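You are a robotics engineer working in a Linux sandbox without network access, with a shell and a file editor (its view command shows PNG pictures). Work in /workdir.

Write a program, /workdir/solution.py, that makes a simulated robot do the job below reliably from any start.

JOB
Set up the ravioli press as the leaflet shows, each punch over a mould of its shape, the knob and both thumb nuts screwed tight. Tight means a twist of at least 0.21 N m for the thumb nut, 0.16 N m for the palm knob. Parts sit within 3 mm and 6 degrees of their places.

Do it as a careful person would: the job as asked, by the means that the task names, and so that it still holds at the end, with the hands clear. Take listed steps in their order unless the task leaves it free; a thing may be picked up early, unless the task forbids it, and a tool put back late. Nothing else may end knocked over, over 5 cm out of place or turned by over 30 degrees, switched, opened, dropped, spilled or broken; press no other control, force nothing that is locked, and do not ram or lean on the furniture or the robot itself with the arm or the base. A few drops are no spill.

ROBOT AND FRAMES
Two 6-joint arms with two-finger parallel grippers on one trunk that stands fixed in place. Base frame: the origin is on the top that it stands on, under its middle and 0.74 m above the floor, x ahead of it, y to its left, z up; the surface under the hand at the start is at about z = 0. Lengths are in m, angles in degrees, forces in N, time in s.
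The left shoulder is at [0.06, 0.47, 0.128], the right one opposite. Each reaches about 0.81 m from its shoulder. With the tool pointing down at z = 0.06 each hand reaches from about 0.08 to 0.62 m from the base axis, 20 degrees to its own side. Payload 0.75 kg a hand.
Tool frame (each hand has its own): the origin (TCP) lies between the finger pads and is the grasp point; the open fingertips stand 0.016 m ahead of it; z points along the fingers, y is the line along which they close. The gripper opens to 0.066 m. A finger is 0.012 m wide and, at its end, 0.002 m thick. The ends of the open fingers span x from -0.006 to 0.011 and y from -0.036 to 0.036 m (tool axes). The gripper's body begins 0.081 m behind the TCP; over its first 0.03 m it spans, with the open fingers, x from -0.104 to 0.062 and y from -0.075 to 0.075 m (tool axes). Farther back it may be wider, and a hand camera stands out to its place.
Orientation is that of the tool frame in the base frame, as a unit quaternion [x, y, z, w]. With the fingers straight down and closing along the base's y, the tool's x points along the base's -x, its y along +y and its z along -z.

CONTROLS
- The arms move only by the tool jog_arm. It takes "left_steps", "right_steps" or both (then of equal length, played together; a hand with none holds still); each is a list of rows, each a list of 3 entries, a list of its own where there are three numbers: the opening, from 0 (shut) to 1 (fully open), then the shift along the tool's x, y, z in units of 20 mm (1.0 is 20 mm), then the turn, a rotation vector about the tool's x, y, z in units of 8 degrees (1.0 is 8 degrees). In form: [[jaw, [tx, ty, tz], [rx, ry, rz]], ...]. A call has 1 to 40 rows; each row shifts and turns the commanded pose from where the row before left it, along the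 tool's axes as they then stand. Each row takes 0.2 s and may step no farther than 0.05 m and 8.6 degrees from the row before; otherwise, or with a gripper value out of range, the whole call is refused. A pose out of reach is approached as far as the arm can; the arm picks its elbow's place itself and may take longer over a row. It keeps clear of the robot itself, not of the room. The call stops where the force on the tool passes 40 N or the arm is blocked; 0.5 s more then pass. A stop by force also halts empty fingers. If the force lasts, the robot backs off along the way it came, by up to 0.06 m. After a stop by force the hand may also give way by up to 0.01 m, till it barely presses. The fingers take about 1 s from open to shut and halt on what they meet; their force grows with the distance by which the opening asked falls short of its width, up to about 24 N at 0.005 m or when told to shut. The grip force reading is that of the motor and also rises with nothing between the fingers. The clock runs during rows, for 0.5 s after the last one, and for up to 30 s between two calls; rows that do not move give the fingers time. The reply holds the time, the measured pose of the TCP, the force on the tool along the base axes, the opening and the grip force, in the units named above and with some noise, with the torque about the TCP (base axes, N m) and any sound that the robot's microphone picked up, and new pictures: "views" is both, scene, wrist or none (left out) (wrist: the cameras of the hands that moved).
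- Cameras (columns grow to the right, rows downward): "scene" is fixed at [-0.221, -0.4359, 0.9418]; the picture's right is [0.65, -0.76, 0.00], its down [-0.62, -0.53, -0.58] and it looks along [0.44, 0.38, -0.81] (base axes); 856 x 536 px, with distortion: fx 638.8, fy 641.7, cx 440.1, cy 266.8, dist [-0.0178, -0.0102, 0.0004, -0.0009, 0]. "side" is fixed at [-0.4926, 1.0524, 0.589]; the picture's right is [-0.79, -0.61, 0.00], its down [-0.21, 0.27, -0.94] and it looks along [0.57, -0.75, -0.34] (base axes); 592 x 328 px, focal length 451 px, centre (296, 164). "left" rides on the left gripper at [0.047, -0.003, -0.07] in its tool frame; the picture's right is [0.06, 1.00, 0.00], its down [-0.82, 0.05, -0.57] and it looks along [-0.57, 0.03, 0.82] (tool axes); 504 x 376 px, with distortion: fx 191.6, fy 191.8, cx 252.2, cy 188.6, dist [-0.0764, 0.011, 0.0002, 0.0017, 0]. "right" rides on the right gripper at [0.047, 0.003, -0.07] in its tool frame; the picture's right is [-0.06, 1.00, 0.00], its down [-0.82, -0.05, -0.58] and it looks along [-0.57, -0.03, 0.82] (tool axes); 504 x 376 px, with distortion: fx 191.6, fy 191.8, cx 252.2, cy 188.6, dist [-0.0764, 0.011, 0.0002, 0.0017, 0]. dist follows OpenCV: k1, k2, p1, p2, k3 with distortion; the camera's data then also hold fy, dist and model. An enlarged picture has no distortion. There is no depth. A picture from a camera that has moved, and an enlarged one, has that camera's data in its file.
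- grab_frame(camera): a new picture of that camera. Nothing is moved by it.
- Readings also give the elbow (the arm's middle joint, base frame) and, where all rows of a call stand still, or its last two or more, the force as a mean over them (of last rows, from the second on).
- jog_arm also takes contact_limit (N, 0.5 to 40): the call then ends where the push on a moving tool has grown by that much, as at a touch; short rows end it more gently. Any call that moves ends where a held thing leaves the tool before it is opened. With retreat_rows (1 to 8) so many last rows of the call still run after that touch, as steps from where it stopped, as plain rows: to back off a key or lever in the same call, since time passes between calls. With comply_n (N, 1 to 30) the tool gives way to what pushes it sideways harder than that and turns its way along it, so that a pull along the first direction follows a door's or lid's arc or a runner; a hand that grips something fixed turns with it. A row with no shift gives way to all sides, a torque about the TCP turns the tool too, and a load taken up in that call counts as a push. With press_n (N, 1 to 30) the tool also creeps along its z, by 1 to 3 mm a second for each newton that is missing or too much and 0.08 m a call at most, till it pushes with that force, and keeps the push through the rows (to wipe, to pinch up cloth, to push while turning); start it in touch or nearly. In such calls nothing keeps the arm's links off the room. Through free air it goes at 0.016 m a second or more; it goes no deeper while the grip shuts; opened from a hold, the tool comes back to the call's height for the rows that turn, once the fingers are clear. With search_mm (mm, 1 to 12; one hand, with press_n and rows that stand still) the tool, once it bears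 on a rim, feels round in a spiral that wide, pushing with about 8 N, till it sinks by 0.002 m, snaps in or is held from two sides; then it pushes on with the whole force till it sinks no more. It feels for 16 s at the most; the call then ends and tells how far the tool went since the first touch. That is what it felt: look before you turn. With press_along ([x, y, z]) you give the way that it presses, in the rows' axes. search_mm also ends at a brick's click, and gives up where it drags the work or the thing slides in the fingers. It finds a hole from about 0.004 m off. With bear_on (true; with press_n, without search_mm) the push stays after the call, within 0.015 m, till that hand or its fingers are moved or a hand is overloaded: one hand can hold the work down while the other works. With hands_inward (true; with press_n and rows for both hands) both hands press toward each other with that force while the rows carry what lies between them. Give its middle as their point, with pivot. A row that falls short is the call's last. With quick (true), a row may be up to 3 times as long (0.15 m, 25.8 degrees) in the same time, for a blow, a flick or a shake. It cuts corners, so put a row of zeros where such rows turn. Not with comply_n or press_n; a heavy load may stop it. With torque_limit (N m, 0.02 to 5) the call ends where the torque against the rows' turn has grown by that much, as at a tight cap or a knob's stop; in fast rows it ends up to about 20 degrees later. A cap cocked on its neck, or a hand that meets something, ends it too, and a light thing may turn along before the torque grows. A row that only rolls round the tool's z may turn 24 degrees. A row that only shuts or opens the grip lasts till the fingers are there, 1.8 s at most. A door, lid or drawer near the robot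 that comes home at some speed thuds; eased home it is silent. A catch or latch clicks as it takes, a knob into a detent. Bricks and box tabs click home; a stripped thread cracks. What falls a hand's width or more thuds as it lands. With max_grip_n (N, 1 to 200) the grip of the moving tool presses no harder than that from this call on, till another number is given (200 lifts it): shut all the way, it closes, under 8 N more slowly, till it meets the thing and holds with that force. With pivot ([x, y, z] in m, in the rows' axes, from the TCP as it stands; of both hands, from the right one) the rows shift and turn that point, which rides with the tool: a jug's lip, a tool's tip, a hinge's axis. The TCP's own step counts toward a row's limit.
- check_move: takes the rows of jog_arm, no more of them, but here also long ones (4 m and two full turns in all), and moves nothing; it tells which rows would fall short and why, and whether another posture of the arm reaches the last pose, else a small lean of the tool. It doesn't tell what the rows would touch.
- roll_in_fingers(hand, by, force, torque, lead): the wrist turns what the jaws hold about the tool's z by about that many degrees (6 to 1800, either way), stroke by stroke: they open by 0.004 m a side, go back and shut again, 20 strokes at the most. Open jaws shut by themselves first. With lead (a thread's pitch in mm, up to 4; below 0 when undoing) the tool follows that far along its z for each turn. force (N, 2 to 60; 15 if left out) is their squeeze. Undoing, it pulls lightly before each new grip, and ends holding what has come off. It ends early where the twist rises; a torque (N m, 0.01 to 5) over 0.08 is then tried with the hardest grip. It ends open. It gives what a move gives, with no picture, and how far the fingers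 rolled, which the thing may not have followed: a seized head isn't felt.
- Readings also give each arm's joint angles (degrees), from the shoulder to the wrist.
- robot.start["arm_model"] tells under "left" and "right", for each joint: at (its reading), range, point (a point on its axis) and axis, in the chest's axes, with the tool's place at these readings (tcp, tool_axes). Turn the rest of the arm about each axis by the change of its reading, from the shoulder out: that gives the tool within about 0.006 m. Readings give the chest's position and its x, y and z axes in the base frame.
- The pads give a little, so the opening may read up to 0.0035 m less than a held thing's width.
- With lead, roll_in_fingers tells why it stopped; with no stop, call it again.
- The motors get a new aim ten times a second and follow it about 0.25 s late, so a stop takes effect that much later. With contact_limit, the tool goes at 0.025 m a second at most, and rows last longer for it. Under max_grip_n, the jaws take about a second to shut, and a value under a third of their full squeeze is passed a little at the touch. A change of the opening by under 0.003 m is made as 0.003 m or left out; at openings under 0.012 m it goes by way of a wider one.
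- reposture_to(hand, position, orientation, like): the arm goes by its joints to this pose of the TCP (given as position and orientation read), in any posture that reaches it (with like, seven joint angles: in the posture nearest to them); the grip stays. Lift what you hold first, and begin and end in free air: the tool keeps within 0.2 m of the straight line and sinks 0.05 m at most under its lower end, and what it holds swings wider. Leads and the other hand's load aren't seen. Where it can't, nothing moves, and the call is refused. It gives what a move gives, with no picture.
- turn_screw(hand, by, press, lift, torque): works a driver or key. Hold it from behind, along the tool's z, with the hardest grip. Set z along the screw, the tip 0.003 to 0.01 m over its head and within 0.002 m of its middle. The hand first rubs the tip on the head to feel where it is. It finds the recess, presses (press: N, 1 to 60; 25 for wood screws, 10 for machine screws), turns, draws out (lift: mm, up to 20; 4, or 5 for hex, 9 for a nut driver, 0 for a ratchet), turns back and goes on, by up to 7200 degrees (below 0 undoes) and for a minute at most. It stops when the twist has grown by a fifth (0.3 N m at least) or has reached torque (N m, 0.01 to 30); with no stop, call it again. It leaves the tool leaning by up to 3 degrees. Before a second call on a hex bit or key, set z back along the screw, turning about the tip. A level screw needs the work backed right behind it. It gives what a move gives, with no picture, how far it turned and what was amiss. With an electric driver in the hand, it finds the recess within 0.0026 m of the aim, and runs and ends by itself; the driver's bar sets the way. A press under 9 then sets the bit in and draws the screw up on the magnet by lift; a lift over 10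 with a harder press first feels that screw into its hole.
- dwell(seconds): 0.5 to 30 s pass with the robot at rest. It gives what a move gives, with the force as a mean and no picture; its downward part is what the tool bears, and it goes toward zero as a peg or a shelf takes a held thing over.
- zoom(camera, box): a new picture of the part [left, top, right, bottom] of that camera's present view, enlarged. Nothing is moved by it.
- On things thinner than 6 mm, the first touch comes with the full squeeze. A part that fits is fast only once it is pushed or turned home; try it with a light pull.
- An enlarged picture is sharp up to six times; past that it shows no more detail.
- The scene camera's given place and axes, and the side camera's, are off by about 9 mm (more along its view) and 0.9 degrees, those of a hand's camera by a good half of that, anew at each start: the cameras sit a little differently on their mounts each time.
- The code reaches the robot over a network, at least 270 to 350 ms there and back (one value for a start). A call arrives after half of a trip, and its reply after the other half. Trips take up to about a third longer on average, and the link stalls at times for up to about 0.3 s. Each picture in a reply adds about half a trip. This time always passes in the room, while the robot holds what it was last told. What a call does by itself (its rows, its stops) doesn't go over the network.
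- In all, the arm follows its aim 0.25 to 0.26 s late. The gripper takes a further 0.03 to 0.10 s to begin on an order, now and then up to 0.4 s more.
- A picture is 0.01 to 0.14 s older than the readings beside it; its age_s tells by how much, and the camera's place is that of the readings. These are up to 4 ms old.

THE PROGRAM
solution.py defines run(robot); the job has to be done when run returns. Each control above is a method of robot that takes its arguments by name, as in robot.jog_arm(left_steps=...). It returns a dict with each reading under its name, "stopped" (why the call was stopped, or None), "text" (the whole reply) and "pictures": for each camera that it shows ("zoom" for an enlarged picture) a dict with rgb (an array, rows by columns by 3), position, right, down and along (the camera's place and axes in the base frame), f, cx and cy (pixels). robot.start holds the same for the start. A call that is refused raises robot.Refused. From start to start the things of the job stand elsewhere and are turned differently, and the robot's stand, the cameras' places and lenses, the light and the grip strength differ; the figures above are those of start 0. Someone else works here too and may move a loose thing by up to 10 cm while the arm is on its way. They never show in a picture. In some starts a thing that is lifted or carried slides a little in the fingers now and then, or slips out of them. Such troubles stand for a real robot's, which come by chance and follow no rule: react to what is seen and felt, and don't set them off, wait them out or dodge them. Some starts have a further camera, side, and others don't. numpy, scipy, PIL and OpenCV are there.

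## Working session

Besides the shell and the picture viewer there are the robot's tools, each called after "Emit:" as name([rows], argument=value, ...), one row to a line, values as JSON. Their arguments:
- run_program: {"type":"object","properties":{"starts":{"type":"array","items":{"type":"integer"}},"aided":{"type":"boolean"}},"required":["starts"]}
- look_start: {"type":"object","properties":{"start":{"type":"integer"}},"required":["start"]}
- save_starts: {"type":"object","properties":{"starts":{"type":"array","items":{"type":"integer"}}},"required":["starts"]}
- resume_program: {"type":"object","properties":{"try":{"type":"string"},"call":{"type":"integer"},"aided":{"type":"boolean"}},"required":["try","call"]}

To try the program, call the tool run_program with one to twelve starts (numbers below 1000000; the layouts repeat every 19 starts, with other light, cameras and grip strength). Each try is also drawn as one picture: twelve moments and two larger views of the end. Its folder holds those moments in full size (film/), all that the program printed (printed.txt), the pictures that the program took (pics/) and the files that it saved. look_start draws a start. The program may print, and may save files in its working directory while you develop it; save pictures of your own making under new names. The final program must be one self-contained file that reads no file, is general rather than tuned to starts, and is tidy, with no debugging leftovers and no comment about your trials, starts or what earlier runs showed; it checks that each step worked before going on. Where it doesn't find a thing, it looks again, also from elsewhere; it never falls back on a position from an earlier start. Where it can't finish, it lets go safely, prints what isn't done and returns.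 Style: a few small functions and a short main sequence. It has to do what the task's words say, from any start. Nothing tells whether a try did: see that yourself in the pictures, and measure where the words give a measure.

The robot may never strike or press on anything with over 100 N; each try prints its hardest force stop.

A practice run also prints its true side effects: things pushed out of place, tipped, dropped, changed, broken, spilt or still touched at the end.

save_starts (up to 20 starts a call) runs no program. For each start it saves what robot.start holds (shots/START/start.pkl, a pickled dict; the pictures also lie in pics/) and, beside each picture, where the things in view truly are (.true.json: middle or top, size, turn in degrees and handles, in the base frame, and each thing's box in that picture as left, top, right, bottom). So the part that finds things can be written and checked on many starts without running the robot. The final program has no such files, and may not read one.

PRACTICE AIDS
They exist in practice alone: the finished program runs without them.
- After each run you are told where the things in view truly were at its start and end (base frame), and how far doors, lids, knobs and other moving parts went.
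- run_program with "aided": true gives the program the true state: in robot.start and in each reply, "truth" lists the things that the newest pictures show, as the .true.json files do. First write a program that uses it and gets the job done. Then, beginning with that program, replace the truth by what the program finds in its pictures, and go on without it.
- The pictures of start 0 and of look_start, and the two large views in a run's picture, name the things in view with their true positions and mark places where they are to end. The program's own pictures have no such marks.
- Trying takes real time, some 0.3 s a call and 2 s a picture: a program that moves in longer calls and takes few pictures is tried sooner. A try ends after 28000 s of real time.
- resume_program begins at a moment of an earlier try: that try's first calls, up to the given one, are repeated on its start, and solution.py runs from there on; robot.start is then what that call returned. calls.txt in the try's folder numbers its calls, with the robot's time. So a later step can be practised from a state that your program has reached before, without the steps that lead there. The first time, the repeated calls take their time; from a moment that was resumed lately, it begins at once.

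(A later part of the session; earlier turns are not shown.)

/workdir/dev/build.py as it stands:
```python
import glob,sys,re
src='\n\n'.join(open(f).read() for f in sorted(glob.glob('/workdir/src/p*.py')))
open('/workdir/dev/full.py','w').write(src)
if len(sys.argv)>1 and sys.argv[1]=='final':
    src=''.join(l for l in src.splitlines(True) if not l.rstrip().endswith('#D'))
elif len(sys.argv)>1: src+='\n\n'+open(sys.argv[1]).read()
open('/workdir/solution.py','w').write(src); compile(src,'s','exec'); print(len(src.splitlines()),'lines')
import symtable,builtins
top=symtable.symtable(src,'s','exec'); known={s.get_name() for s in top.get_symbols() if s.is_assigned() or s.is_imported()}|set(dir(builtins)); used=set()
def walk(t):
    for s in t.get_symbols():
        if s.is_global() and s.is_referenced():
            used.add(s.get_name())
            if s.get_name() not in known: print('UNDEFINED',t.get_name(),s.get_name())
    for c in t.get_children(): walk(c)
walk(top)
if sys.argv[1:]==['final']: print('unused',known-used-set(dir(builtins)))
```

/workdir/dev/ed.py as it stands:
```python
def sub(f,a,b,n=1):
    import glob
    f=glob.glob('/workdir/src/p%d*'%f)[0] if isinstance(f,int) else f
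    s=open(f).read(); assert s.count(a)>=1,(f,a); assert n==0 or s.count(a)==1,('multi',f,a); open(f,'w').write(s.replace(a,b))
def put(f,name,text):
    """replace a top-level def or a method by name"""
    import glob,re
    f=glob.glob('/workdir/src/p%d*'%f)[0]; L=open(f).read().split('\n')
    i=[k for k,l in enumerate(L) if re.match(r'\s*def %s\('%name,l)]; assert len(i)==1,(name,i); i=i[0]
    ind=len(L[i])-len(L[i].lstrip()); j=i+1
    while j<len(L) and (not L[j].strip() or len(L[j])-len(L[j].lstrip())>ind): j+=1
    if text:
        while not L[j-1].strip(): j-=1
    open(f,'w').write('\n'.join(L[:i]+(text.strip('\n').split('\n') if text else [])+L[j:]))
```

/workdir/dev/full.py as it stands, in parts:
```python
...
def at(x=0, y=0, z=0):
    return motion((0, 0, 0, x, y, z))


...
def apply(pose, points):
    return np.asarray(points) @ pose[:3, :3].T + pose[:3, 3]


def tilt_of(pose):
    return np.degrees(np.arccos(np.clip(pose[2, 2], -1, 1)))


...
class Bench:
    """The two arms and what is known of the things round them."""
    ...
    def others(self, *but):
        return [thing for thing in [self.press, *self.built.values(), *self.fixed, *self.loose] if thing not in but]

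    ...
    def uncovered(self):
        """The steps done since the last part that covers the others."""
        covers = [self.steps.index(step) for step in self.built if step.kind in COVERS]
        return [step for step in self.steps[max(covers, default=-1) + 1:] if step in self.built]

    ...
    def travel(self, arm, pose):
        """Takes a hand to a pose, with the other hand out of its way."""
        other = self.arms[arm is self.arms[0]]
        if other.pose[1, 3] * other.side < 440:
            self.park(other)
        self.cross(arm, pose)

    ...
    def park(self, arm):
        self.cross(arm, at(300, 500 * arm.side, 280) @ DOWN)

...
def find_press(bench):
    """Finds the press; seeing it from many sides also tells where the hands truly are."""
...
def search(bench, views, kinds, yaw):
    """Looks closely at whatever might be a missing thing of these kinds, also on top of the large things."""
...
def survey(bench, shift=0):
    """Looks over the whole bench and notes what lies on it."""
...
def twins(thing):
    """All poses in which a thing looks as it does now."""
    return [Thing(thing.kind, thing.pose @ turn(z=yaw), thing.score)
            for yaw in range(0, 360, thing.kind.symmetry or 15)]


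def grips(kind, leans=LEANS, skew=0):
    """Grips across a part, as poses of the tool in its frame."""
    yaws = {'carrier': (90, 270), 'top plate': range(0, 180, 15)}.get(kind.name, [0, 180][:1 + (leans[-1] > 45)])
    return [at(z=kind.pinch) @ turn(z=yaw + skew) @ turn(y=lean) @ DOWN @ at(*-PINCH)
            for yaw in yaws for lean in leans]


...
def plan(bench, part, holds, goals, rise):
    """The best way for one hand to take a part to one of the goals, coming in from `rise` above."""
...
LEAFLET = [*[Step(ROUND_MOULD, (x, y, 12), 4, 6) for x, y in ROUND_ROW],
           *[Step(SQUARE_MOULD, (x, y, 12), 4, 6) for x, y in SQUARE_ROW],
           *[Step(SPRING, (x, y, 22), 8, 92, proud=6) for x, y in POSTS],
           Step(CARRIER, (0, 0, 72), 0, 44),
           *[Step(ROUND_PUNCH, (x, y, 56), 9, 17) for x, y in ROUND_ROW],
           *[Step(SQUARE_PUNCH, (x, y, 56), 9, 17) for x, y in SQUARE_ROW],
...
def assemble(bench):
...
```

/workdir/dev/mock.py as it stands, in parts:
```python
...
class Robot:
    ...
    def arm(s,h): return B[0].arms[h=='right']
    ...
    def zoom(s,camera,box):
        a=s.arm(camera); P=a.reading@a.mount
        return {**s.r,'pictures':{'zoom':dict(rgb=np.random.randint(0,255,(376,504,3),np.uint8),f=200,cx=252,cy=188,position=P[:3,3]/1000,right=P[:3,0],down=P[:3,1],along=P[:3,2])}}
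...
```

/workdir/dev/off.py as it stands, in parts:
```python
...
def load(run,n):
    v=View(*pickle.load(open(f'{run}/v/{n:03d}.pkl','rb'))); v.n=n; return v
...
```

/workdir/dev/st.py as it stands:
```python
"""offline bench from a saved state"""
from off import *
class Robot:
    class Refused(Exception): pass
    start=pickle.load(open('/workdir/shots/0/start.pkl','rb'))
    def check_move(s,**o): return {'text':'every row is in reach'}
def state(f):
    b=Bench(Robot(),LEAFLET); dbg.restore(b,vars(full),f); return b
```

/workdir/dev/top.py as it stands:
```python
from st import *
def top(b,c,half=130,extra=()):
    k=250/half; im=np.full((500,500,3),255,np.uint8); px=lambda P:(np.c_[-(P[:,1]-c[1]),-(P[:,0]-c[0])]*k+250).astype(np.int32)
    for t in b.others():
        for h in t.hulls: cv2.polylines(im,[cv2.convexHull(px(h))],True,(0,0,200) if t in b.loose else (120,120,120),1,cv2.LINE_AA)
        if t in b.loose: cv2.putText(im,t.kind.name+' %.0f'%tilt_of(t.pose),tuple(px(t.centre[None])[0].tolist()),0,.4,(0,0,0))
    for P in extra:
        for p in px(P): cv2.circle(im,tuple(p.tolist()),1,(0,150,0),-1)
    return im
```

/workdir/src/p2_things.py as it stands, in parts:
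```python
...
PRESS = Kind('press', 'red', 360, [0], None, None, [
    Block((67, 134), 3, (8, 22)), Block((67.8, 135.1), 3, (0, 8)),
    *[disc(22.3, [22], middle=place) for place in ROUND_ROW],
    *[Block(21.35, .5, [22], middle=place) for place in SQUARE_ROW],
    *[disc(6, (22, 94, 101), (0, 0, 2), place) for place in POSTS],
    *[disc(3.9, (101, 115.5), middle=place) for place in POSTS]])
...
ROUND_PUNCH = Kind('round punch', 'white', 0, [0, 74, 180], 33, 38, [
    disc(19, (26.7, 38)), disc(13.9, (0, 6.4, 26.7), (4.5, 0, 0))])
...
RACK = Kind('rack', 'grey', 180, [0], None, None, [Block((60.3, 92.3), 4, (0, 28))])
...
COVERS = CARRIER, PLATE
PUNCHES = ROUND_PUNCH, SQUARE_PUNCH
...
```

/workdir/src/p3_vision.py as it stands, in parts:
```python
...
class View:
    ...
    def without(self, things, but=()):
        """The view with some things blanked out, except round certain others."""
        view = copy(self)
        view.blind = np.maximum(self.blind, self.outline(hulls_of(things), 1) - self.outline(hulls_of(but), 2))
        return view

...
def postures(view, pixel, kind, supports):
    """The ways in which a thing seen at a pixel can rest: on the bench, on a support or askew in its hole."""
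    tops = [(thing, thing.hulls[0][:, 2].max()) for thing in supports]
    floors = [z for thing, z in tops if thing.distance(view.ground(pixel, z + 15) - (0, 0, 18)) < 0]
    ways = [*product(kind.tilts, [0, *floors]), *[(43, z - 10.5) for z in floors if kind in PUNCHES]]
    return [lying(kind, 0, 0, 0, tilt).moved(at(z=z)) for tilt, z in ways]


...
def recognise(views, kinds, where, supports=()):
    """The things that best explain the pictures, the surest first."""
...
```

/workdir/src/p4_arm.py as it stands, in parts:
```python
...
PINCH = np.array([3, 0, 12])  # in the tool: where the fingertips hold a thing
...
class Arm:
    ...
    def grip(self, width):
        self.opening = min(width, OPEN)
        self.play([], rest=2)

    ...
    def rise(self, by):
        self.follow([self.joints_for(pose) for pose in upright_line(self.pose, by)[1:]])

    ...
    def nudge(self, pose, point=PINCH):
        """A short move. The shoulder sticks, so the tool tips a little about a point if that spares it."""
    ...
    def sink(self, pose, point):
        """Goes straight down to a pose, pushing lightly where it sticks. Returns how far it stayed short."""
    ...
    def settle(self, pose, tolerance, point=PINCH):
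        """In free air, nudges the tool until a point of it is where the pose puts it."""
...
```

```bash
cd /workdir/dev; cat > x.py <<'E'
from top import *
import re
for run,sts in (('024_start145',(850,957)),('024_start144',(1011,1127,1232)),('024_start149',(937,1045)),('024_start148',(1056,1162))):
    L=open(f'../runs/{run}/log.txt').read()
    for st in sts:
        n0=int(re.search(r'\[%d \d+s\] found (\d+)'%st,L)[1]); b=state(f'../runs/{run}/s/{st}.pkl')
        b.loose=[t for t in b.loose if t.kind is not ROUND_PUNCH]
        views=[load(f'../runs/{run}',n) for n in range(n0,n0+16)]
        supports=[t for t in b.others() if t.kind in (PRESS,RACK,*COVERS)]
        known=b.others(*supports,*[b.built[s] for s in b.built if s not in b.uncovered()])
        t0=time.time(); H=recognise([v.without(known) for v in views],[ROUND_PUNCH],b.holds,supports)
        print(run,st,'%.0fs'%(time.time()-t0),len(H),[f'{apply(inv(b.press.pose),t.centre).round()} t{tilt_of(t.pose):.0f} {t.score:.2f}' for t in H[:3]])
E
python x.py | sed 's/  */ /g'
```

```text
024_start145 850 12s 6 ['[34. 7. 94.] t41 0.69', '[ 39. 276. 19.] t43 0.45', '[ 25. 338. 25.] t0 0.36']
024_start145 957 7s 5 ['[32. 4. 95.] t43 0.54', '[ 28. 340. 26.] t73 0.51', '[ 53. 261. 19.] t43 0.47']
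024_start144 1011 8s 6 ['[ 24. -68. 95.] t43 0.88', '[ 26. 415. 20.] t43 0.38', '[ 36. 358. 20.] t74 0.27']
024_start144 1127 9s 10 ['[ 22. -66. 95.] t43 0.83', '[ 68. -235. 50.] t75 0.30', '[ 50. 349. 19.] t43 0.26']
024_start144 1232 11s 8 ['[ 24. -68. 95.] t44 0.88', '[ 70. -228. 20.] t79 0.31', '[ 37. 357. 19.] t43 0.29']
024_start149 937 11s 11 ['[ 26. -10. 95.] t43 0.98', '[106. 319. 26.] t79 0.32', '[ 92. 175. 19.] t43 0.26']
024_start149 1045 9s 10 ['[26. -7. 95.] t44 0.91', '[-300. -344. 19.] t1 0.84', '[ 26. 201. 19.] t43 0.40']
024_start148 1056 10s 15 ['[36. -7. 95.] t43 0.82', '[88. 11. 20.] t75 0.77', '[37. 60. 95.] t43 0.71']
024_start148 1162 10s 12 ['[36. -5. 95.] t43 0.91', '[89. 12. 20.] t74 0.68', '[37. 60. 95.] t44 0.64']
```

```bash
cd /workdir && python - <<'E'
import sys; sys.path.insert(0,'/workdir/dev')
from ed import *
sub(3,"for z in floors if kind in PUNCHES]]","for z in floors if z > 25 and kind in PUNCHES]]")
E
cat > dev/pop.py <<'E'
import os, time
class Enough(Exception): pass
_do = do_step
def do_step(bench, step):
    if LEAFLET.index(step) >= 12: raise Enough
    _do(bench, step)
def upto(bench, failed=None):
    dbg.PEND[:] = [], failed
    with suppress(Enough): assemble(bench)
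def popped(robot, bench):
    r = robot.zoom(camera='scene', box=[250, 100, 600, 330]); T = r['truth']
    T = T if isinstance(T, list) else T.get('things', T)
    P = [apply(inv(bench.press.pose), np.array(t['centre']) * 1000) for t in T if t['name'] == 'round punch']
    ok = [p for p in P if abs(p[2] - 75) < 3]
    return [p.round() for p in P] if len(ok) < 3 else None
def run(robot):
    robot = dbg.Spy(robot); bench = Bench(robot, LEAFLET)
    mode = {152: 'dwell', 154: 'drop', 155: 'gentle', 169: 'drop'}[int(os.getcwd().split('start')[1])]
    find_press(bench); survey(bench); upto(bench)
    t0, n, fresh = time.time(), 0, True
    while time.time() - t0 < 2700:
        try:
            if mode == 'dwell':
                if fresh: [bench.park(a) for a in bench.arms]
                for _ in range(3): robot.dwell(seconds=30)
            else:
                seat = bench.built[LEAFLET[10]]
                if fresh:
                    way = plan(bench, seat, grips(seat.kind), twins(seat), 30); arm = way.arm; pose = at(z=2) @ way.part.pose @ way.grip
                    arm.opening = 47; bench.travel(arm, at(z=30) @ pose); arm.settle(at(z=14) @ pose, 1.5)
                arm.settle(pose, 1.5); arm.grip(0)
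                arm.nudge(at(z=9) @ pose)
                if mode == 'gentle': arm.sink(at(z=1) @ pose, PINCH)
                arm.grip(47); arm.rise(45)
            fresh = False; n += 1
            if mode == 'dwell': p = popped(robot, bench)
            else:
                T = robot.grab_frame(camera=arm.hand)['truth']
                P = [apply(inv(bench.press.pose), np.array(t['centre']) * 1000).round() for t in T if t['name'] == 'round punch']
                dbg.log('CYC', n, P)
                p = P if any(abs(q[2] - 75) > 3 for q in P) or not P else None
            if p:
                print(mode, 'pop after', n, p); dbg.log('POP', n, p)
                upto(bench, 10); fresh = True
        except Setback as s:
            print('setback', s); upto(bench, 10); fresh = True
    print(mode, 'cycles', n)
E
python dev/build.py dev/pop.py; grep -rn "truth" dev/*.py src_v1/*.py 2>/dev/null | grep "\['truth'\]" | head -3; python dev/mock.py runs/023_start114/s/62.pkl | tail -3
```

```text
1353 lines
dev/pop.py:11:    r = robot.zoom(camera='scene', box=[250, 100, 600, 330]); T = r['truth']
dev/pop.py:38:                T = robot.grab_frame(camera=arm.hand)['truth']
[452 21s] relay [170. -70.  19.] 0.00 23.62 right 50.00
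The press is set up.
calls 820 clock 1264.4999999999966
```

```bash
cd /workdir && cat > solution.py <<'E'
def run(robot):
    print(str(robot.grab_frame(camera='right')['truth'])[:300])
    print(str(robot.zoom(camera='scene', box=[250, 100, 600, 330]).get('truth'))[:200])
E
```

```text
(no output)
```

Emit:
run_program(starts=[0], aided=true)

```text
start 0: the program ran to its end; ended at 1 s after 2 calls; force stops 0; side effects: none; picture: runs/026_start0/film.png
truly, at the start (base frame, m): round mould middle [0.262, -0.076, 0.01], turned -132.0 degrees; round punch middle [0.477, -0.188, 0.019], turned -117.0 degrees; round mould middle [0.076, -0.264, 0.01], turned -51.0 degrees; round punch middle [0.424, -0.185, 0.016], turned -11.0 degrees; round mould middle [0.16, -0.27, 0.01], turned 100.0 degrees; round punch middle [0.152, -0.368, 0.019], turned -117.0 degrees; square mould middle [0.145, -0.184, 0.01], turned 97.0 degrees; square punch middle [0.495, -0.08, 0.019], turned -165.0 degrees; square mould middle [0.585, -0.318, 0.01], turned -22.0 degrees; square punch middle [0.528, -0.255, 0.019], turned 3.0 degrees; square mould middle [0.287, -0.392, 0.01], turned 119.0 degrees; square punch middle [0.352, -0.264, 0.019], turned 42.0 degrees; punch carrier middle [0.194, 0.277, 0.011], turned -168.0 degrees; top plate middle [0.514, 0.37, 0.019], turned 88.0 degrees; coil spring middle [0.48, 0.166, 0.025], turned 175.0 degrees; coil spring middle [0.187, -0.031, 0.025], turned 147.0 degrees
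truly, at the end (base frame, m): round mould middle [0.262, -0.076, 0.01], turned -132.0 degrees; round punch middle [0.477, -0.188, 0.019], turned -117.0 degrees; round mould middle [0.076, -0.264, 0.01], turned -51.0 degrees; round punch middle [0.424, -0.185, 0.016], turned -11.0 degrees; round mould middle [0.16, -0.27, 0.01], turned 100.0 degrees; round punch middle [0.152, -0.368, 0.019], turned -117.0 degrees; square mould middle [0.145, -0.184, 0.01], turned 97.0 degrees; square punch middle [0.495, -0.08, 0.019], turned -165.0 degrees; square mould middle [0.585, -0.318, 0.01], turned -22.0 degrees; square punch middle [0.528, -0.255, 0.019], turned 3.0 degrees; square mould middle [0.287, -0.392, 0.01], turned 119.0 degrees; square punch middle [0.352, -0.264, 0.019], turned 42.0 degrees; punch carrier middle [0.194, 0.277, 0.011], turned -168.0 degrees; top plate middle [0.514, 0.37, 0.019], turned 88.0 degrees; coil spring middle [0.48, 0.166, 0.025], turned 175.0 degrees; coil spring middle [0.187, -0.031, 0.025], turned 147.0 degrees
[{'name': 'round mould', 'centre': [0.262, -0.076, 0.01], 'size': [0.044, 0.044, 0.02], 'yaw': -132.0, 'tilt': 0, 'foot_top_z': [0.0, 0.02]}, {'name': 'round punch', 'centre': [0.477, -0.188, 0.019], 'size': [0.038, 0.038, 0.038], 'yaw': -117.0, 'tilt': 0, 'foot_top_z': [0.0, 0.038]}, {'name': 'roun
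[{'name': 'round mould', 'centre': [0.262, -0.076, 0.01], 'size': [0.044, 0.044, 0.02], 'yaw': -132.0, 'tilt': 0, 'foot_top_z': [0.0, 0.02]}, {'name': 'round punch', 'centre': [0.477, -0.188, 0.019],
```

```bash
cd /workdir && sed -i "s/r = robot.zoom(camera='scene', box=\[250, 100, 600, 330\])/r = robot.grab_frame(camera='scene')/; s/if len(ok) < 3 else None/if len(ok) < len(P) or dbg.log('CYC', len(P)) else None/" dev/pop.py && python dev/build.py dev/pop.py
```

```text
1353 lines
```

Emit:
run_program(starts=[152,154,155,169], aided=true)

```text
start 152: the program crashed; ended at 2926 s after 1675 calls; force stops 1, the hardest at 40 N; side effects: none; picture: runs/027_start152/film.png
truly, at the start (base frame, m): round mould middle [0.262, -0.076, 0.01], turned -132.0 degrees; round punch middle [0.477, -0.188, 0.019], turned -117.0 degrees; round mould middle [0.076, -0.264, 0.01], turned -51.0 degrees; round punch middle [0.424, -0.185, 0.016], turned -11.0 degrees; round mould middle [0.16, -0.27, 0.01], turned 100.0 degrees; round punch middle [0.152, -0.368, 0.019], turned -117.0 degrees; square mould middle [0.145, -0.184, 0.01], turned 97.0 degrees; square punch middle [0.495, -0.08, 0.019], turned -165.0 degrees; square mould middle [0.585, -0.318, 0.01], turned -22.0 degrees; square punch middle [0.528, -0.255, 0.019], turned 3.0 degrees; square mould middle [0.287, -0.392, 0.01], turned 119.0 degrees; square punch middle [0.352, -0.264, 0.019], turned 42.0 degrees; punch carrier middle [0.194, 0.277, 0.011], turned -168.0 degrees; top plate middle [0.514, 0.37, 0.019], turned 88.0 degrees; coil spring middle [0.48, 0.166, 0.025], turned 175.0 degrees; coil spring middle [0.187, -0.031, 0.025], turned 147.0 degrees
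truly, at the end (base frame, m): round mould middle [0.41, -0.062, 0.022], turned -175.0 degrees; round punch middle [0.489, -0.171, 0.019], turned -166.0 degrees; round punch middle [0.411, -0.062, 0.075], turned 175.0 degrees; round mould middle [0.411, 0.0, 0.022], turned 86.0 degrees; round punch middle [0.41, 0.0, 0.075], turned -12.0 degrees; square mould middle [0.349, 0.062, 0.022], turned 0.0 degrees; square punch middle [0.495, -0.08, 0.019], turned -165.0 degrees; square mould middle [0.349, -0.062, 0.022], turned 90.0 degrees; square punch middle [0.528, -0.255, 0.019], turned 3.0 degrees; square mould middle [0.349, -0.001, 0.022], turned 180.0 degrees; square punch middle [0.352, -0.264, 0.019], turned 42.0 degrees; punch carrier middle [0.38, 0.0, 0.083], turned -90.0 degrees; top plate middle [0.514, 0.37, 0.019], turned 88.0 degrees; coil spring middle [0.38, -0.113, 0.047], turned -10.0 degrees; coil spring middle [0.38, 0.113, 0.047], turned -113.0 degrees; thumb nut middle [0.234, -0.002, 0.008], turned -148.0 degrees
square mould: stopped in row 5 (right hand): the force on the tool passed its limit at 40 N (the readings are from after the stop); the commanded pose is now the measured one
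round punch: it was not where it had been
round punch: it was not where it had been
round punch: no hand can get at it
round punch: no hand can get at it
round punch: no hand can get at it
round punch: no hand can get at it
round punch: no hand can get at it
round punch: no hand can get at it
round punch: no hand can get at it
Traceback (most recent call last):
  File "solution.py", line 1325, in run
    find_press(bench); survey(bench); upto(bench)
                                      ~~~~^^^^^^^
  File "solution.py", line 1315, in upto
    with suppress(Enough): assemble(bench)
                           ~~~~~~~~^^^^^^^
  File "solution.py", line 1278, in assemble
    do_step(bench, step)
    ~~~~~~~^^^^^^^^^^^^^
  File "solution.py", line 1312, in do_step
    _do(bench, step)
    ~~~^^^^^^^^^^^^^
  File "solution.py", line 1262, in do_step
    put_in(bench, step)
    ~~~~~~^^^^^^^^^^^^^
  File "solution.py", line 1190, in put_in
    way = fetch(bench, seat.moved(at(z=step.drop)), step.depth)
  File "solution.py", line 1085, in fetch
    part, way, aside = choose(bench, parts, seat, depth, bearable)
                       ~~~~~~^^^^^^^^^^^^^^^^^^^^^^^^^^^^^^^^^^^^^
  File "solution.py", line 1071, in choose
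    raise Setback('no hand can get at it' if parts else 'it was not found')
<run_path>.Setback: no hand can get at it

start 154: the program crashed; ended at 3112 s after 1713 calls; force stops 0; side effects: none; picture: runs/027_start154/film.png
truly, at the start (base frame, m): round mould middle [0.202, -0.021, 0.01], turned -58.0 degrees; round punch middle [0.65, -0.279, 0.019], turned -72.0 degrees; round mould middle [0.1, -0.306, 0.01], turned -174.0 degrees; round punch middle [0.476, -0.305, 0.021], turned -90.0 degrees; round mould middle [0.323, -0.364, 0.01], turned -84.0 degrees; round punch middle [0.561, -0.299, 0.019], turned 117.0 degrees; square mould middle [0.337, -0.214, 0.01], turned -12.0 degrees; square punch middle [0.476, -0.243, 0.021], turned -90.0 degrees; square mould middle [0.221, -0.224, 0.01], turned -12.0 degrees; square punch middle [0.072, -0.239, 0.019], turned 152.0 degrees; square mould middle [0.268, -0.294, 0.01], turned -16.0 degrees; square punch middle [0.429, -0.17, 0.019], turned 107.0 degrees; punch carrier middle [0.19, 0.274, 0.011], turned -100.0 degrees; top plate middle [0.457, 0.317, 0.019], turned -89.0 degrees; coil spring middle [0.486, 0.055, 0.025], turned 113.0 degrees; coil spring middle [0.212, -0.084, 0.025], turned 149.0 degrees
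truly, at the end (base frame, m): round mould middle [0.411, -0.062, 0.022], turned -118.0 degrees; round punch middle [0.65, -0.279, 0.019], turned -72.0 degrees; round mould middle [0.41, 0.062, 0.022], turned 116.0 degrees; round punch middle [0.476, -0.305, 0.021], turned -90.0 degrees; round mould middle [0.411, 0.0, 0.022], turned -53.0 degrees; round punch middle [0.561, -0.299, 0.019], turned 117.0 degrees; square mould middle [0.349, 0.062, 0.022], turned 0.0 degrees; square punch middle [0.476, -0.243, 0.021], turned -90.0 degrees; square mould middle [0.349, -0.062, 0.022], turned 0.0 degrees; square punch middle [0.072, -0.239, 0.019], turned 152.0 degrees; square mould middle [0.348, 0.0, 0.022], turned 0.0 degrees; square punch middle [0.429, -0.17, 0.019], turned 107.0 degrees; punch carrier middle [0.155, -0.068, 0.034], turned -119.0 degrees; top plate middle [0.457, 0.317, 0.019], turned -89.0 degrees; coil spring middle [0.38, -0.113, 0.047], turned 118.0 degrees; coil spring middle [0.38, 0.113, 0.047], turned 179.0 degrees
round mould: it was not where it had been
carrier: it has swung too far in the fingers
carrier: it was not found
carrier: it was not found
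carrier: it was not found
carrier: it was not where it had been
carrier: it was not found
carrier: it was not found
carrier: it was not found
Traceback (most recent call last):
  File "solution.py", line 1325, in run
    find_press(bench); survey(bench); upto(bench)
                                      ~~~~^^^^^^^
  File "solution.py", line 1315, in upto
    with suppress(Enough): assemble(bench)
                           ~~~~~~~~^^^^^^^
  File "solution.py", line 1278, in assemble
    do_step(bench, step)
    ~~~~~~~^^^^^^^^^^^^^
  File "solution.py", line 1312, in do_step
    _do(bench, step)
    ~~~^^^^^^^^^^^^^
  File "solution.py", line 1262, in do_step
    put_in(bench, step)
    ~~~~~~^^^^^^^^^^^^^
  File "solution.py", line 1190, in put_in
    way = fetch(bench, seat.moved(at(z=step.drop)), step.depth)
  File "solution.py", line 1085, in fetch
    part, way, aside = choose(bench, parts, seat, depth, bearable)
                       ~~~~~~^^^^^^^^^^^^^^^^^^^^^^^^^^^^^^^^^^^^^
  File "solution.py", line 1071, in choose
    raise Setback('no hand can get at it' if parts else 'it was not found')
<run_path>.Setback: it was not found

start 155: the program ran to its end; ended at 5330 s after 3086 calls; force stops 0; side effects: none; picture: runs/027_start155/film.png
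truly, at the start (base frame, m): round mould middle [0.281, -0.175, 0.01], turned 157.0 degrees; round punch middle [0.365, -0.366, 0.021], turned 113.0 degrees; round mould middle [0.182, -0.089, 0.01], turned 119.0 degrees; round punch middle [0.523, -0.269, 0.019], turned 53.0 degrees; round mould middle [0.279, -0.28, 0.01], turned 52.0 degrees; round punch middle [0.53, -0.37, 0.019], turned -120.0 degrees; square mould middle [0.06, -0.09, 0.01], turned 98.0 degrees; square punch middle [0.217, -0.206, 0.019], turned 83.0 degrees; square mould middle [0.19, -0.325, 0.01], turned 123.0 degrees; square punch middle [0.443, -0.473, 0.019], turned 59.0 degrees; square mould middle [0.098, -0.307, 0.01], turned 175.0 degrees; square punch middle [0.403, -0.153, 0.019], turned 118.0 degrees; punch carrier middle [0.145, 0.297, 0.011], turned 13.0 degrees; top plate middle [0.449, 0.411, 0.019], turned 91.0 degrees; coil spring middle [0.386, 0.175, 0.025], turned 136.0 degrees; coil spring middle [0.374, 0.234, 0.025], turned -151.0 degrees
truly, at the end (base frame, m): round mould middle [0.36, 0.062, 0.022], turned 164.0 degrees; round punch middle [0.36, 0.062, 0.075], turned 34.0 degrees; round mould middle [0.361, -0.062, 0.022], turned 134.0 degrees; round punch middle [0.361, -0.061, 0.075], turned 180.0 degrees; round mould middle [0.361, 0.0, 0.022], turned 68.0 degrees; round punch middle [0.36, 0.0, 0.075], turned 33.0 degrees; square mould middle [0.299, 0.001, 0.022], turned 90.0 degrees; square punch middle [0.217, -0.206, 0.019], turned 83.0 degrees; square mould middle [0.299, 0.062, 0.022], turned -179.0 degrees; square punch middle [0.443, -0.473, 0.019], turned 59.0 degrees; square mould middle [0.299, -0.063, 0.022], turned -180.0 degrees; square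 punch middle [0.403, -0.153, 0.019], turned 118.0 degrees; punch carrier middle [0.33, 0.0, 0.083], turned -90.0 degrees; top plate middle [0.449, 0.411, 0.019], turned 91.0 degrees; coil spring middle [0.33, -0.113, 0.047], turned -70.0 degrees; thumb nut middle [0.436, -0.056, 0.008], turned -97.0 degrees
round mould: stopped in row 8 (right hand): the held thing left the tool; the commanded pose is now the measured one
round mould: stopped in row 8 (right hand): the held thing left the tool; the commanded pose is now the measured one
gentle pop after 2 [array([23., 63., 75.]), array([22.,  1., 75.]), array([ 19., -59.,  91.])]
round punch: it has swung too far in the fingers
gentle pop after 8 [array([21., 62., 75.]), array([ 96., -26.,  16.]), array([  8., -88.,  99.])]
round punch: it was not found
gentle pop after 12 [array([22., 62., 79.]), array([ 21., -63.,  76.]), array([21., -0., 81.])]
gentle pop after 15 [array([21., 63., 77.]), array([ 20., -62.,  75.]), array([37., -2., 97.])]
round punch: it was not found
round punch: it was not found
round punch: it was not found
round punch: it was not where it had been
round punch: it was not where it had been
round punch: it was not found
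round punch: it was not found
round punch: it was not found
setback it was not found
round punch: it was not found
round punch: it was not found
round punch: it was not where it had been
gentle cycles 20

start 169: the program crashed; ended at 4029 s after 2347 calls; force stops 0; side effects: none; picture: runs/027_start169/film.png
truly, at the start (base frame, m): round mould middle [0.479, -0.077, 0.01], turned -48.0 degrees; round punch middle [0.194, -0.299, 0.019], turned -177.0 degrees; round mould middle [0.132, -0.235, 0.01], turned -75.0 degrees; round punch middle [0.278, -0.297, 0.019], turned 57.0 degrees; round mould middle [0.246, -0.213, 0.01], turned -2.0 degrees; round punch middle [0.571, -0.316, 0.019], turned 71.0 degrees; square mould middle [0.106, 0.026, 0.01], turned -82.0 degrees; square punch middle [0.419, -0.165, 0.019], turned -78.0 degrees; square mould middle [0.179, -0.398, 0.01], turned 168.0 degrees; square punch middle [0.37, -0.361, 0.02], turned 1.0 degrees; square mould middle [0.245, -0.056, 0.01], turned 114.0 degrees; square punch middle [0.651, -0.298, 0.019], turned 62.0 degrees; punch carrier middle [0.167, 0.324, 0.011], turned -166.0 degrees; top plate middle [0.45, 0.291, 0.019], turned -87.0 degrees; coil spring middle [0.5, 0.013, 0.025], turned -178.0 degrees; coil spring middle [0.236, 0.146, 0.025], turned -48.0 degrees
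truly, at the end (base frame, m): round mould middle [0.411, 0.001, 0.022], turned -3.0 degrees; round punch middle [0.41, -0.001, 0.075], turned 148.0 degrees; round mould middle [0.411, 0.062, 0.022], turned -105.0 degrees; round punch middle [0.411, 0.062, 0.075], turned -99.0 degrees; round mould middle [0.411, -0.062, 0.022], turned -34.0 degrees; round punch middle [0.474, -0.086, 0.019], turned -144.0 degrees; square mould middle [0.349, 0.062, 0.022], turned 180.0 degrees; square punch middle [0.419, -0.165, 0.019], turned -78.0 degrees; square mould middle [0.349, 0.0, 0.022], turned 180.0 degrees; square punch middle [0.37, -0.361, 0.02], turned 1.0 degrees; square mould middle [0.349, -0.062, 0.022], turned -179.0 degrees; square punch middle [0.651, -0.298, 0.019], turned 62.0 degrees; punch carrier middle [0.38, 0.0, 0.083], turned -90.0 degrees; top plate middle [0.45, 0.291, 0.019], turned -87.0 degrees; coil spring middle [0.38, 0.113, 0.047], turned -128.0 degrees; coil spring middle [0.379, -0.113, 0.047], turned 53.0 degrees
o hand can get at it
round punch: no hand can get at it
round punch: no hand can get at it
round punch: no hand can get at it
round punch: it was not where it had been
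Traceback (most recent call last):
  File "solution.py", line 1350, in run
    upto(bench, 10); fresh = True
    ~~~~^^^^^^^^^^^
  File "solution.py", line 1315, in upto
    with suppress(Enough): assemble(bench)
                           ~~~~~~~~^^^^^^^
  File "solution.py", line 1278, in assemble
    do_step(bench, step)
    ~~~~~~~^^^^^^^^^^^^^
  File "solution.py", line 1312, in do_step
    _do(bench, step)
    ~~~^^^^^^^^^^^^^
  File "solution.py", line 1262, in do_step
    put_in(bench, step)
    ~~~~~~^^^^^^^^^^^^^
  File "solution.py", line 1190, in put_in
    way = fetch(bench, seat.moved(at(z=step.drop)), step.depth)
  File "solution.py", line 1085, in fetch
    part, way, aside = choose(bench, parts, seat, depth, bearable)
                       ~~~~~~^^^^^^^^^^^^^^^^^^^^^^^^^^^^^^^^^^^^^
  File "solution.py", line 1071, in choose
    raise Setback('no hand can get at it' if parts else 'it was not found')
<run_path>.Setback: no hand can get at it

During handling of the above exception, another exception occurred:

Traceback (most recent call last):
  File "solution.py", line 1352, in run
    print('setback', s); upto(bench, 10); fresh = True
                         ~~~~^^^^^^^^^^^
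  File "solution.py", line 1315, in upto
    with suppress(Enough): assemble(bench)
                           ~~~~~~~~^^^^^^^
  File "solution.py", line 1278, in assemble
    do_step(bench, step)
    ~~~~~~~^^^^^^^^^^^^^
  File "solution.py", line 1312, in do_step
    _do(bench, step)
    ~~~^^^^^^^^^^^^^
  File "solution.py", line 1262, in do_step
    put_in(bench, step)
    ~~~~~~^^^^^^^^^^^^^
  File "solution.py", line 1190, in put_in
    way = fetch(bench, seat.moved(at(z=step.drop)), step.depth)
  File "solution.py", line 1087, in fetch
    pick(bench, part, way)
    ~~~~^^^^^^^^^^^^^^^^^^
  File "solution.py", line 980, in pick
    seen = nearest_twin(measure(bench, arm, part), way.part.pose)
                        ~~~~~~~^^^^^^^^^^^^^^^^^^
  File "solution.py", line 963, in measure
    raise Setback('it was not where it had been')
<run_path>.Setback: it was not where it had been
```

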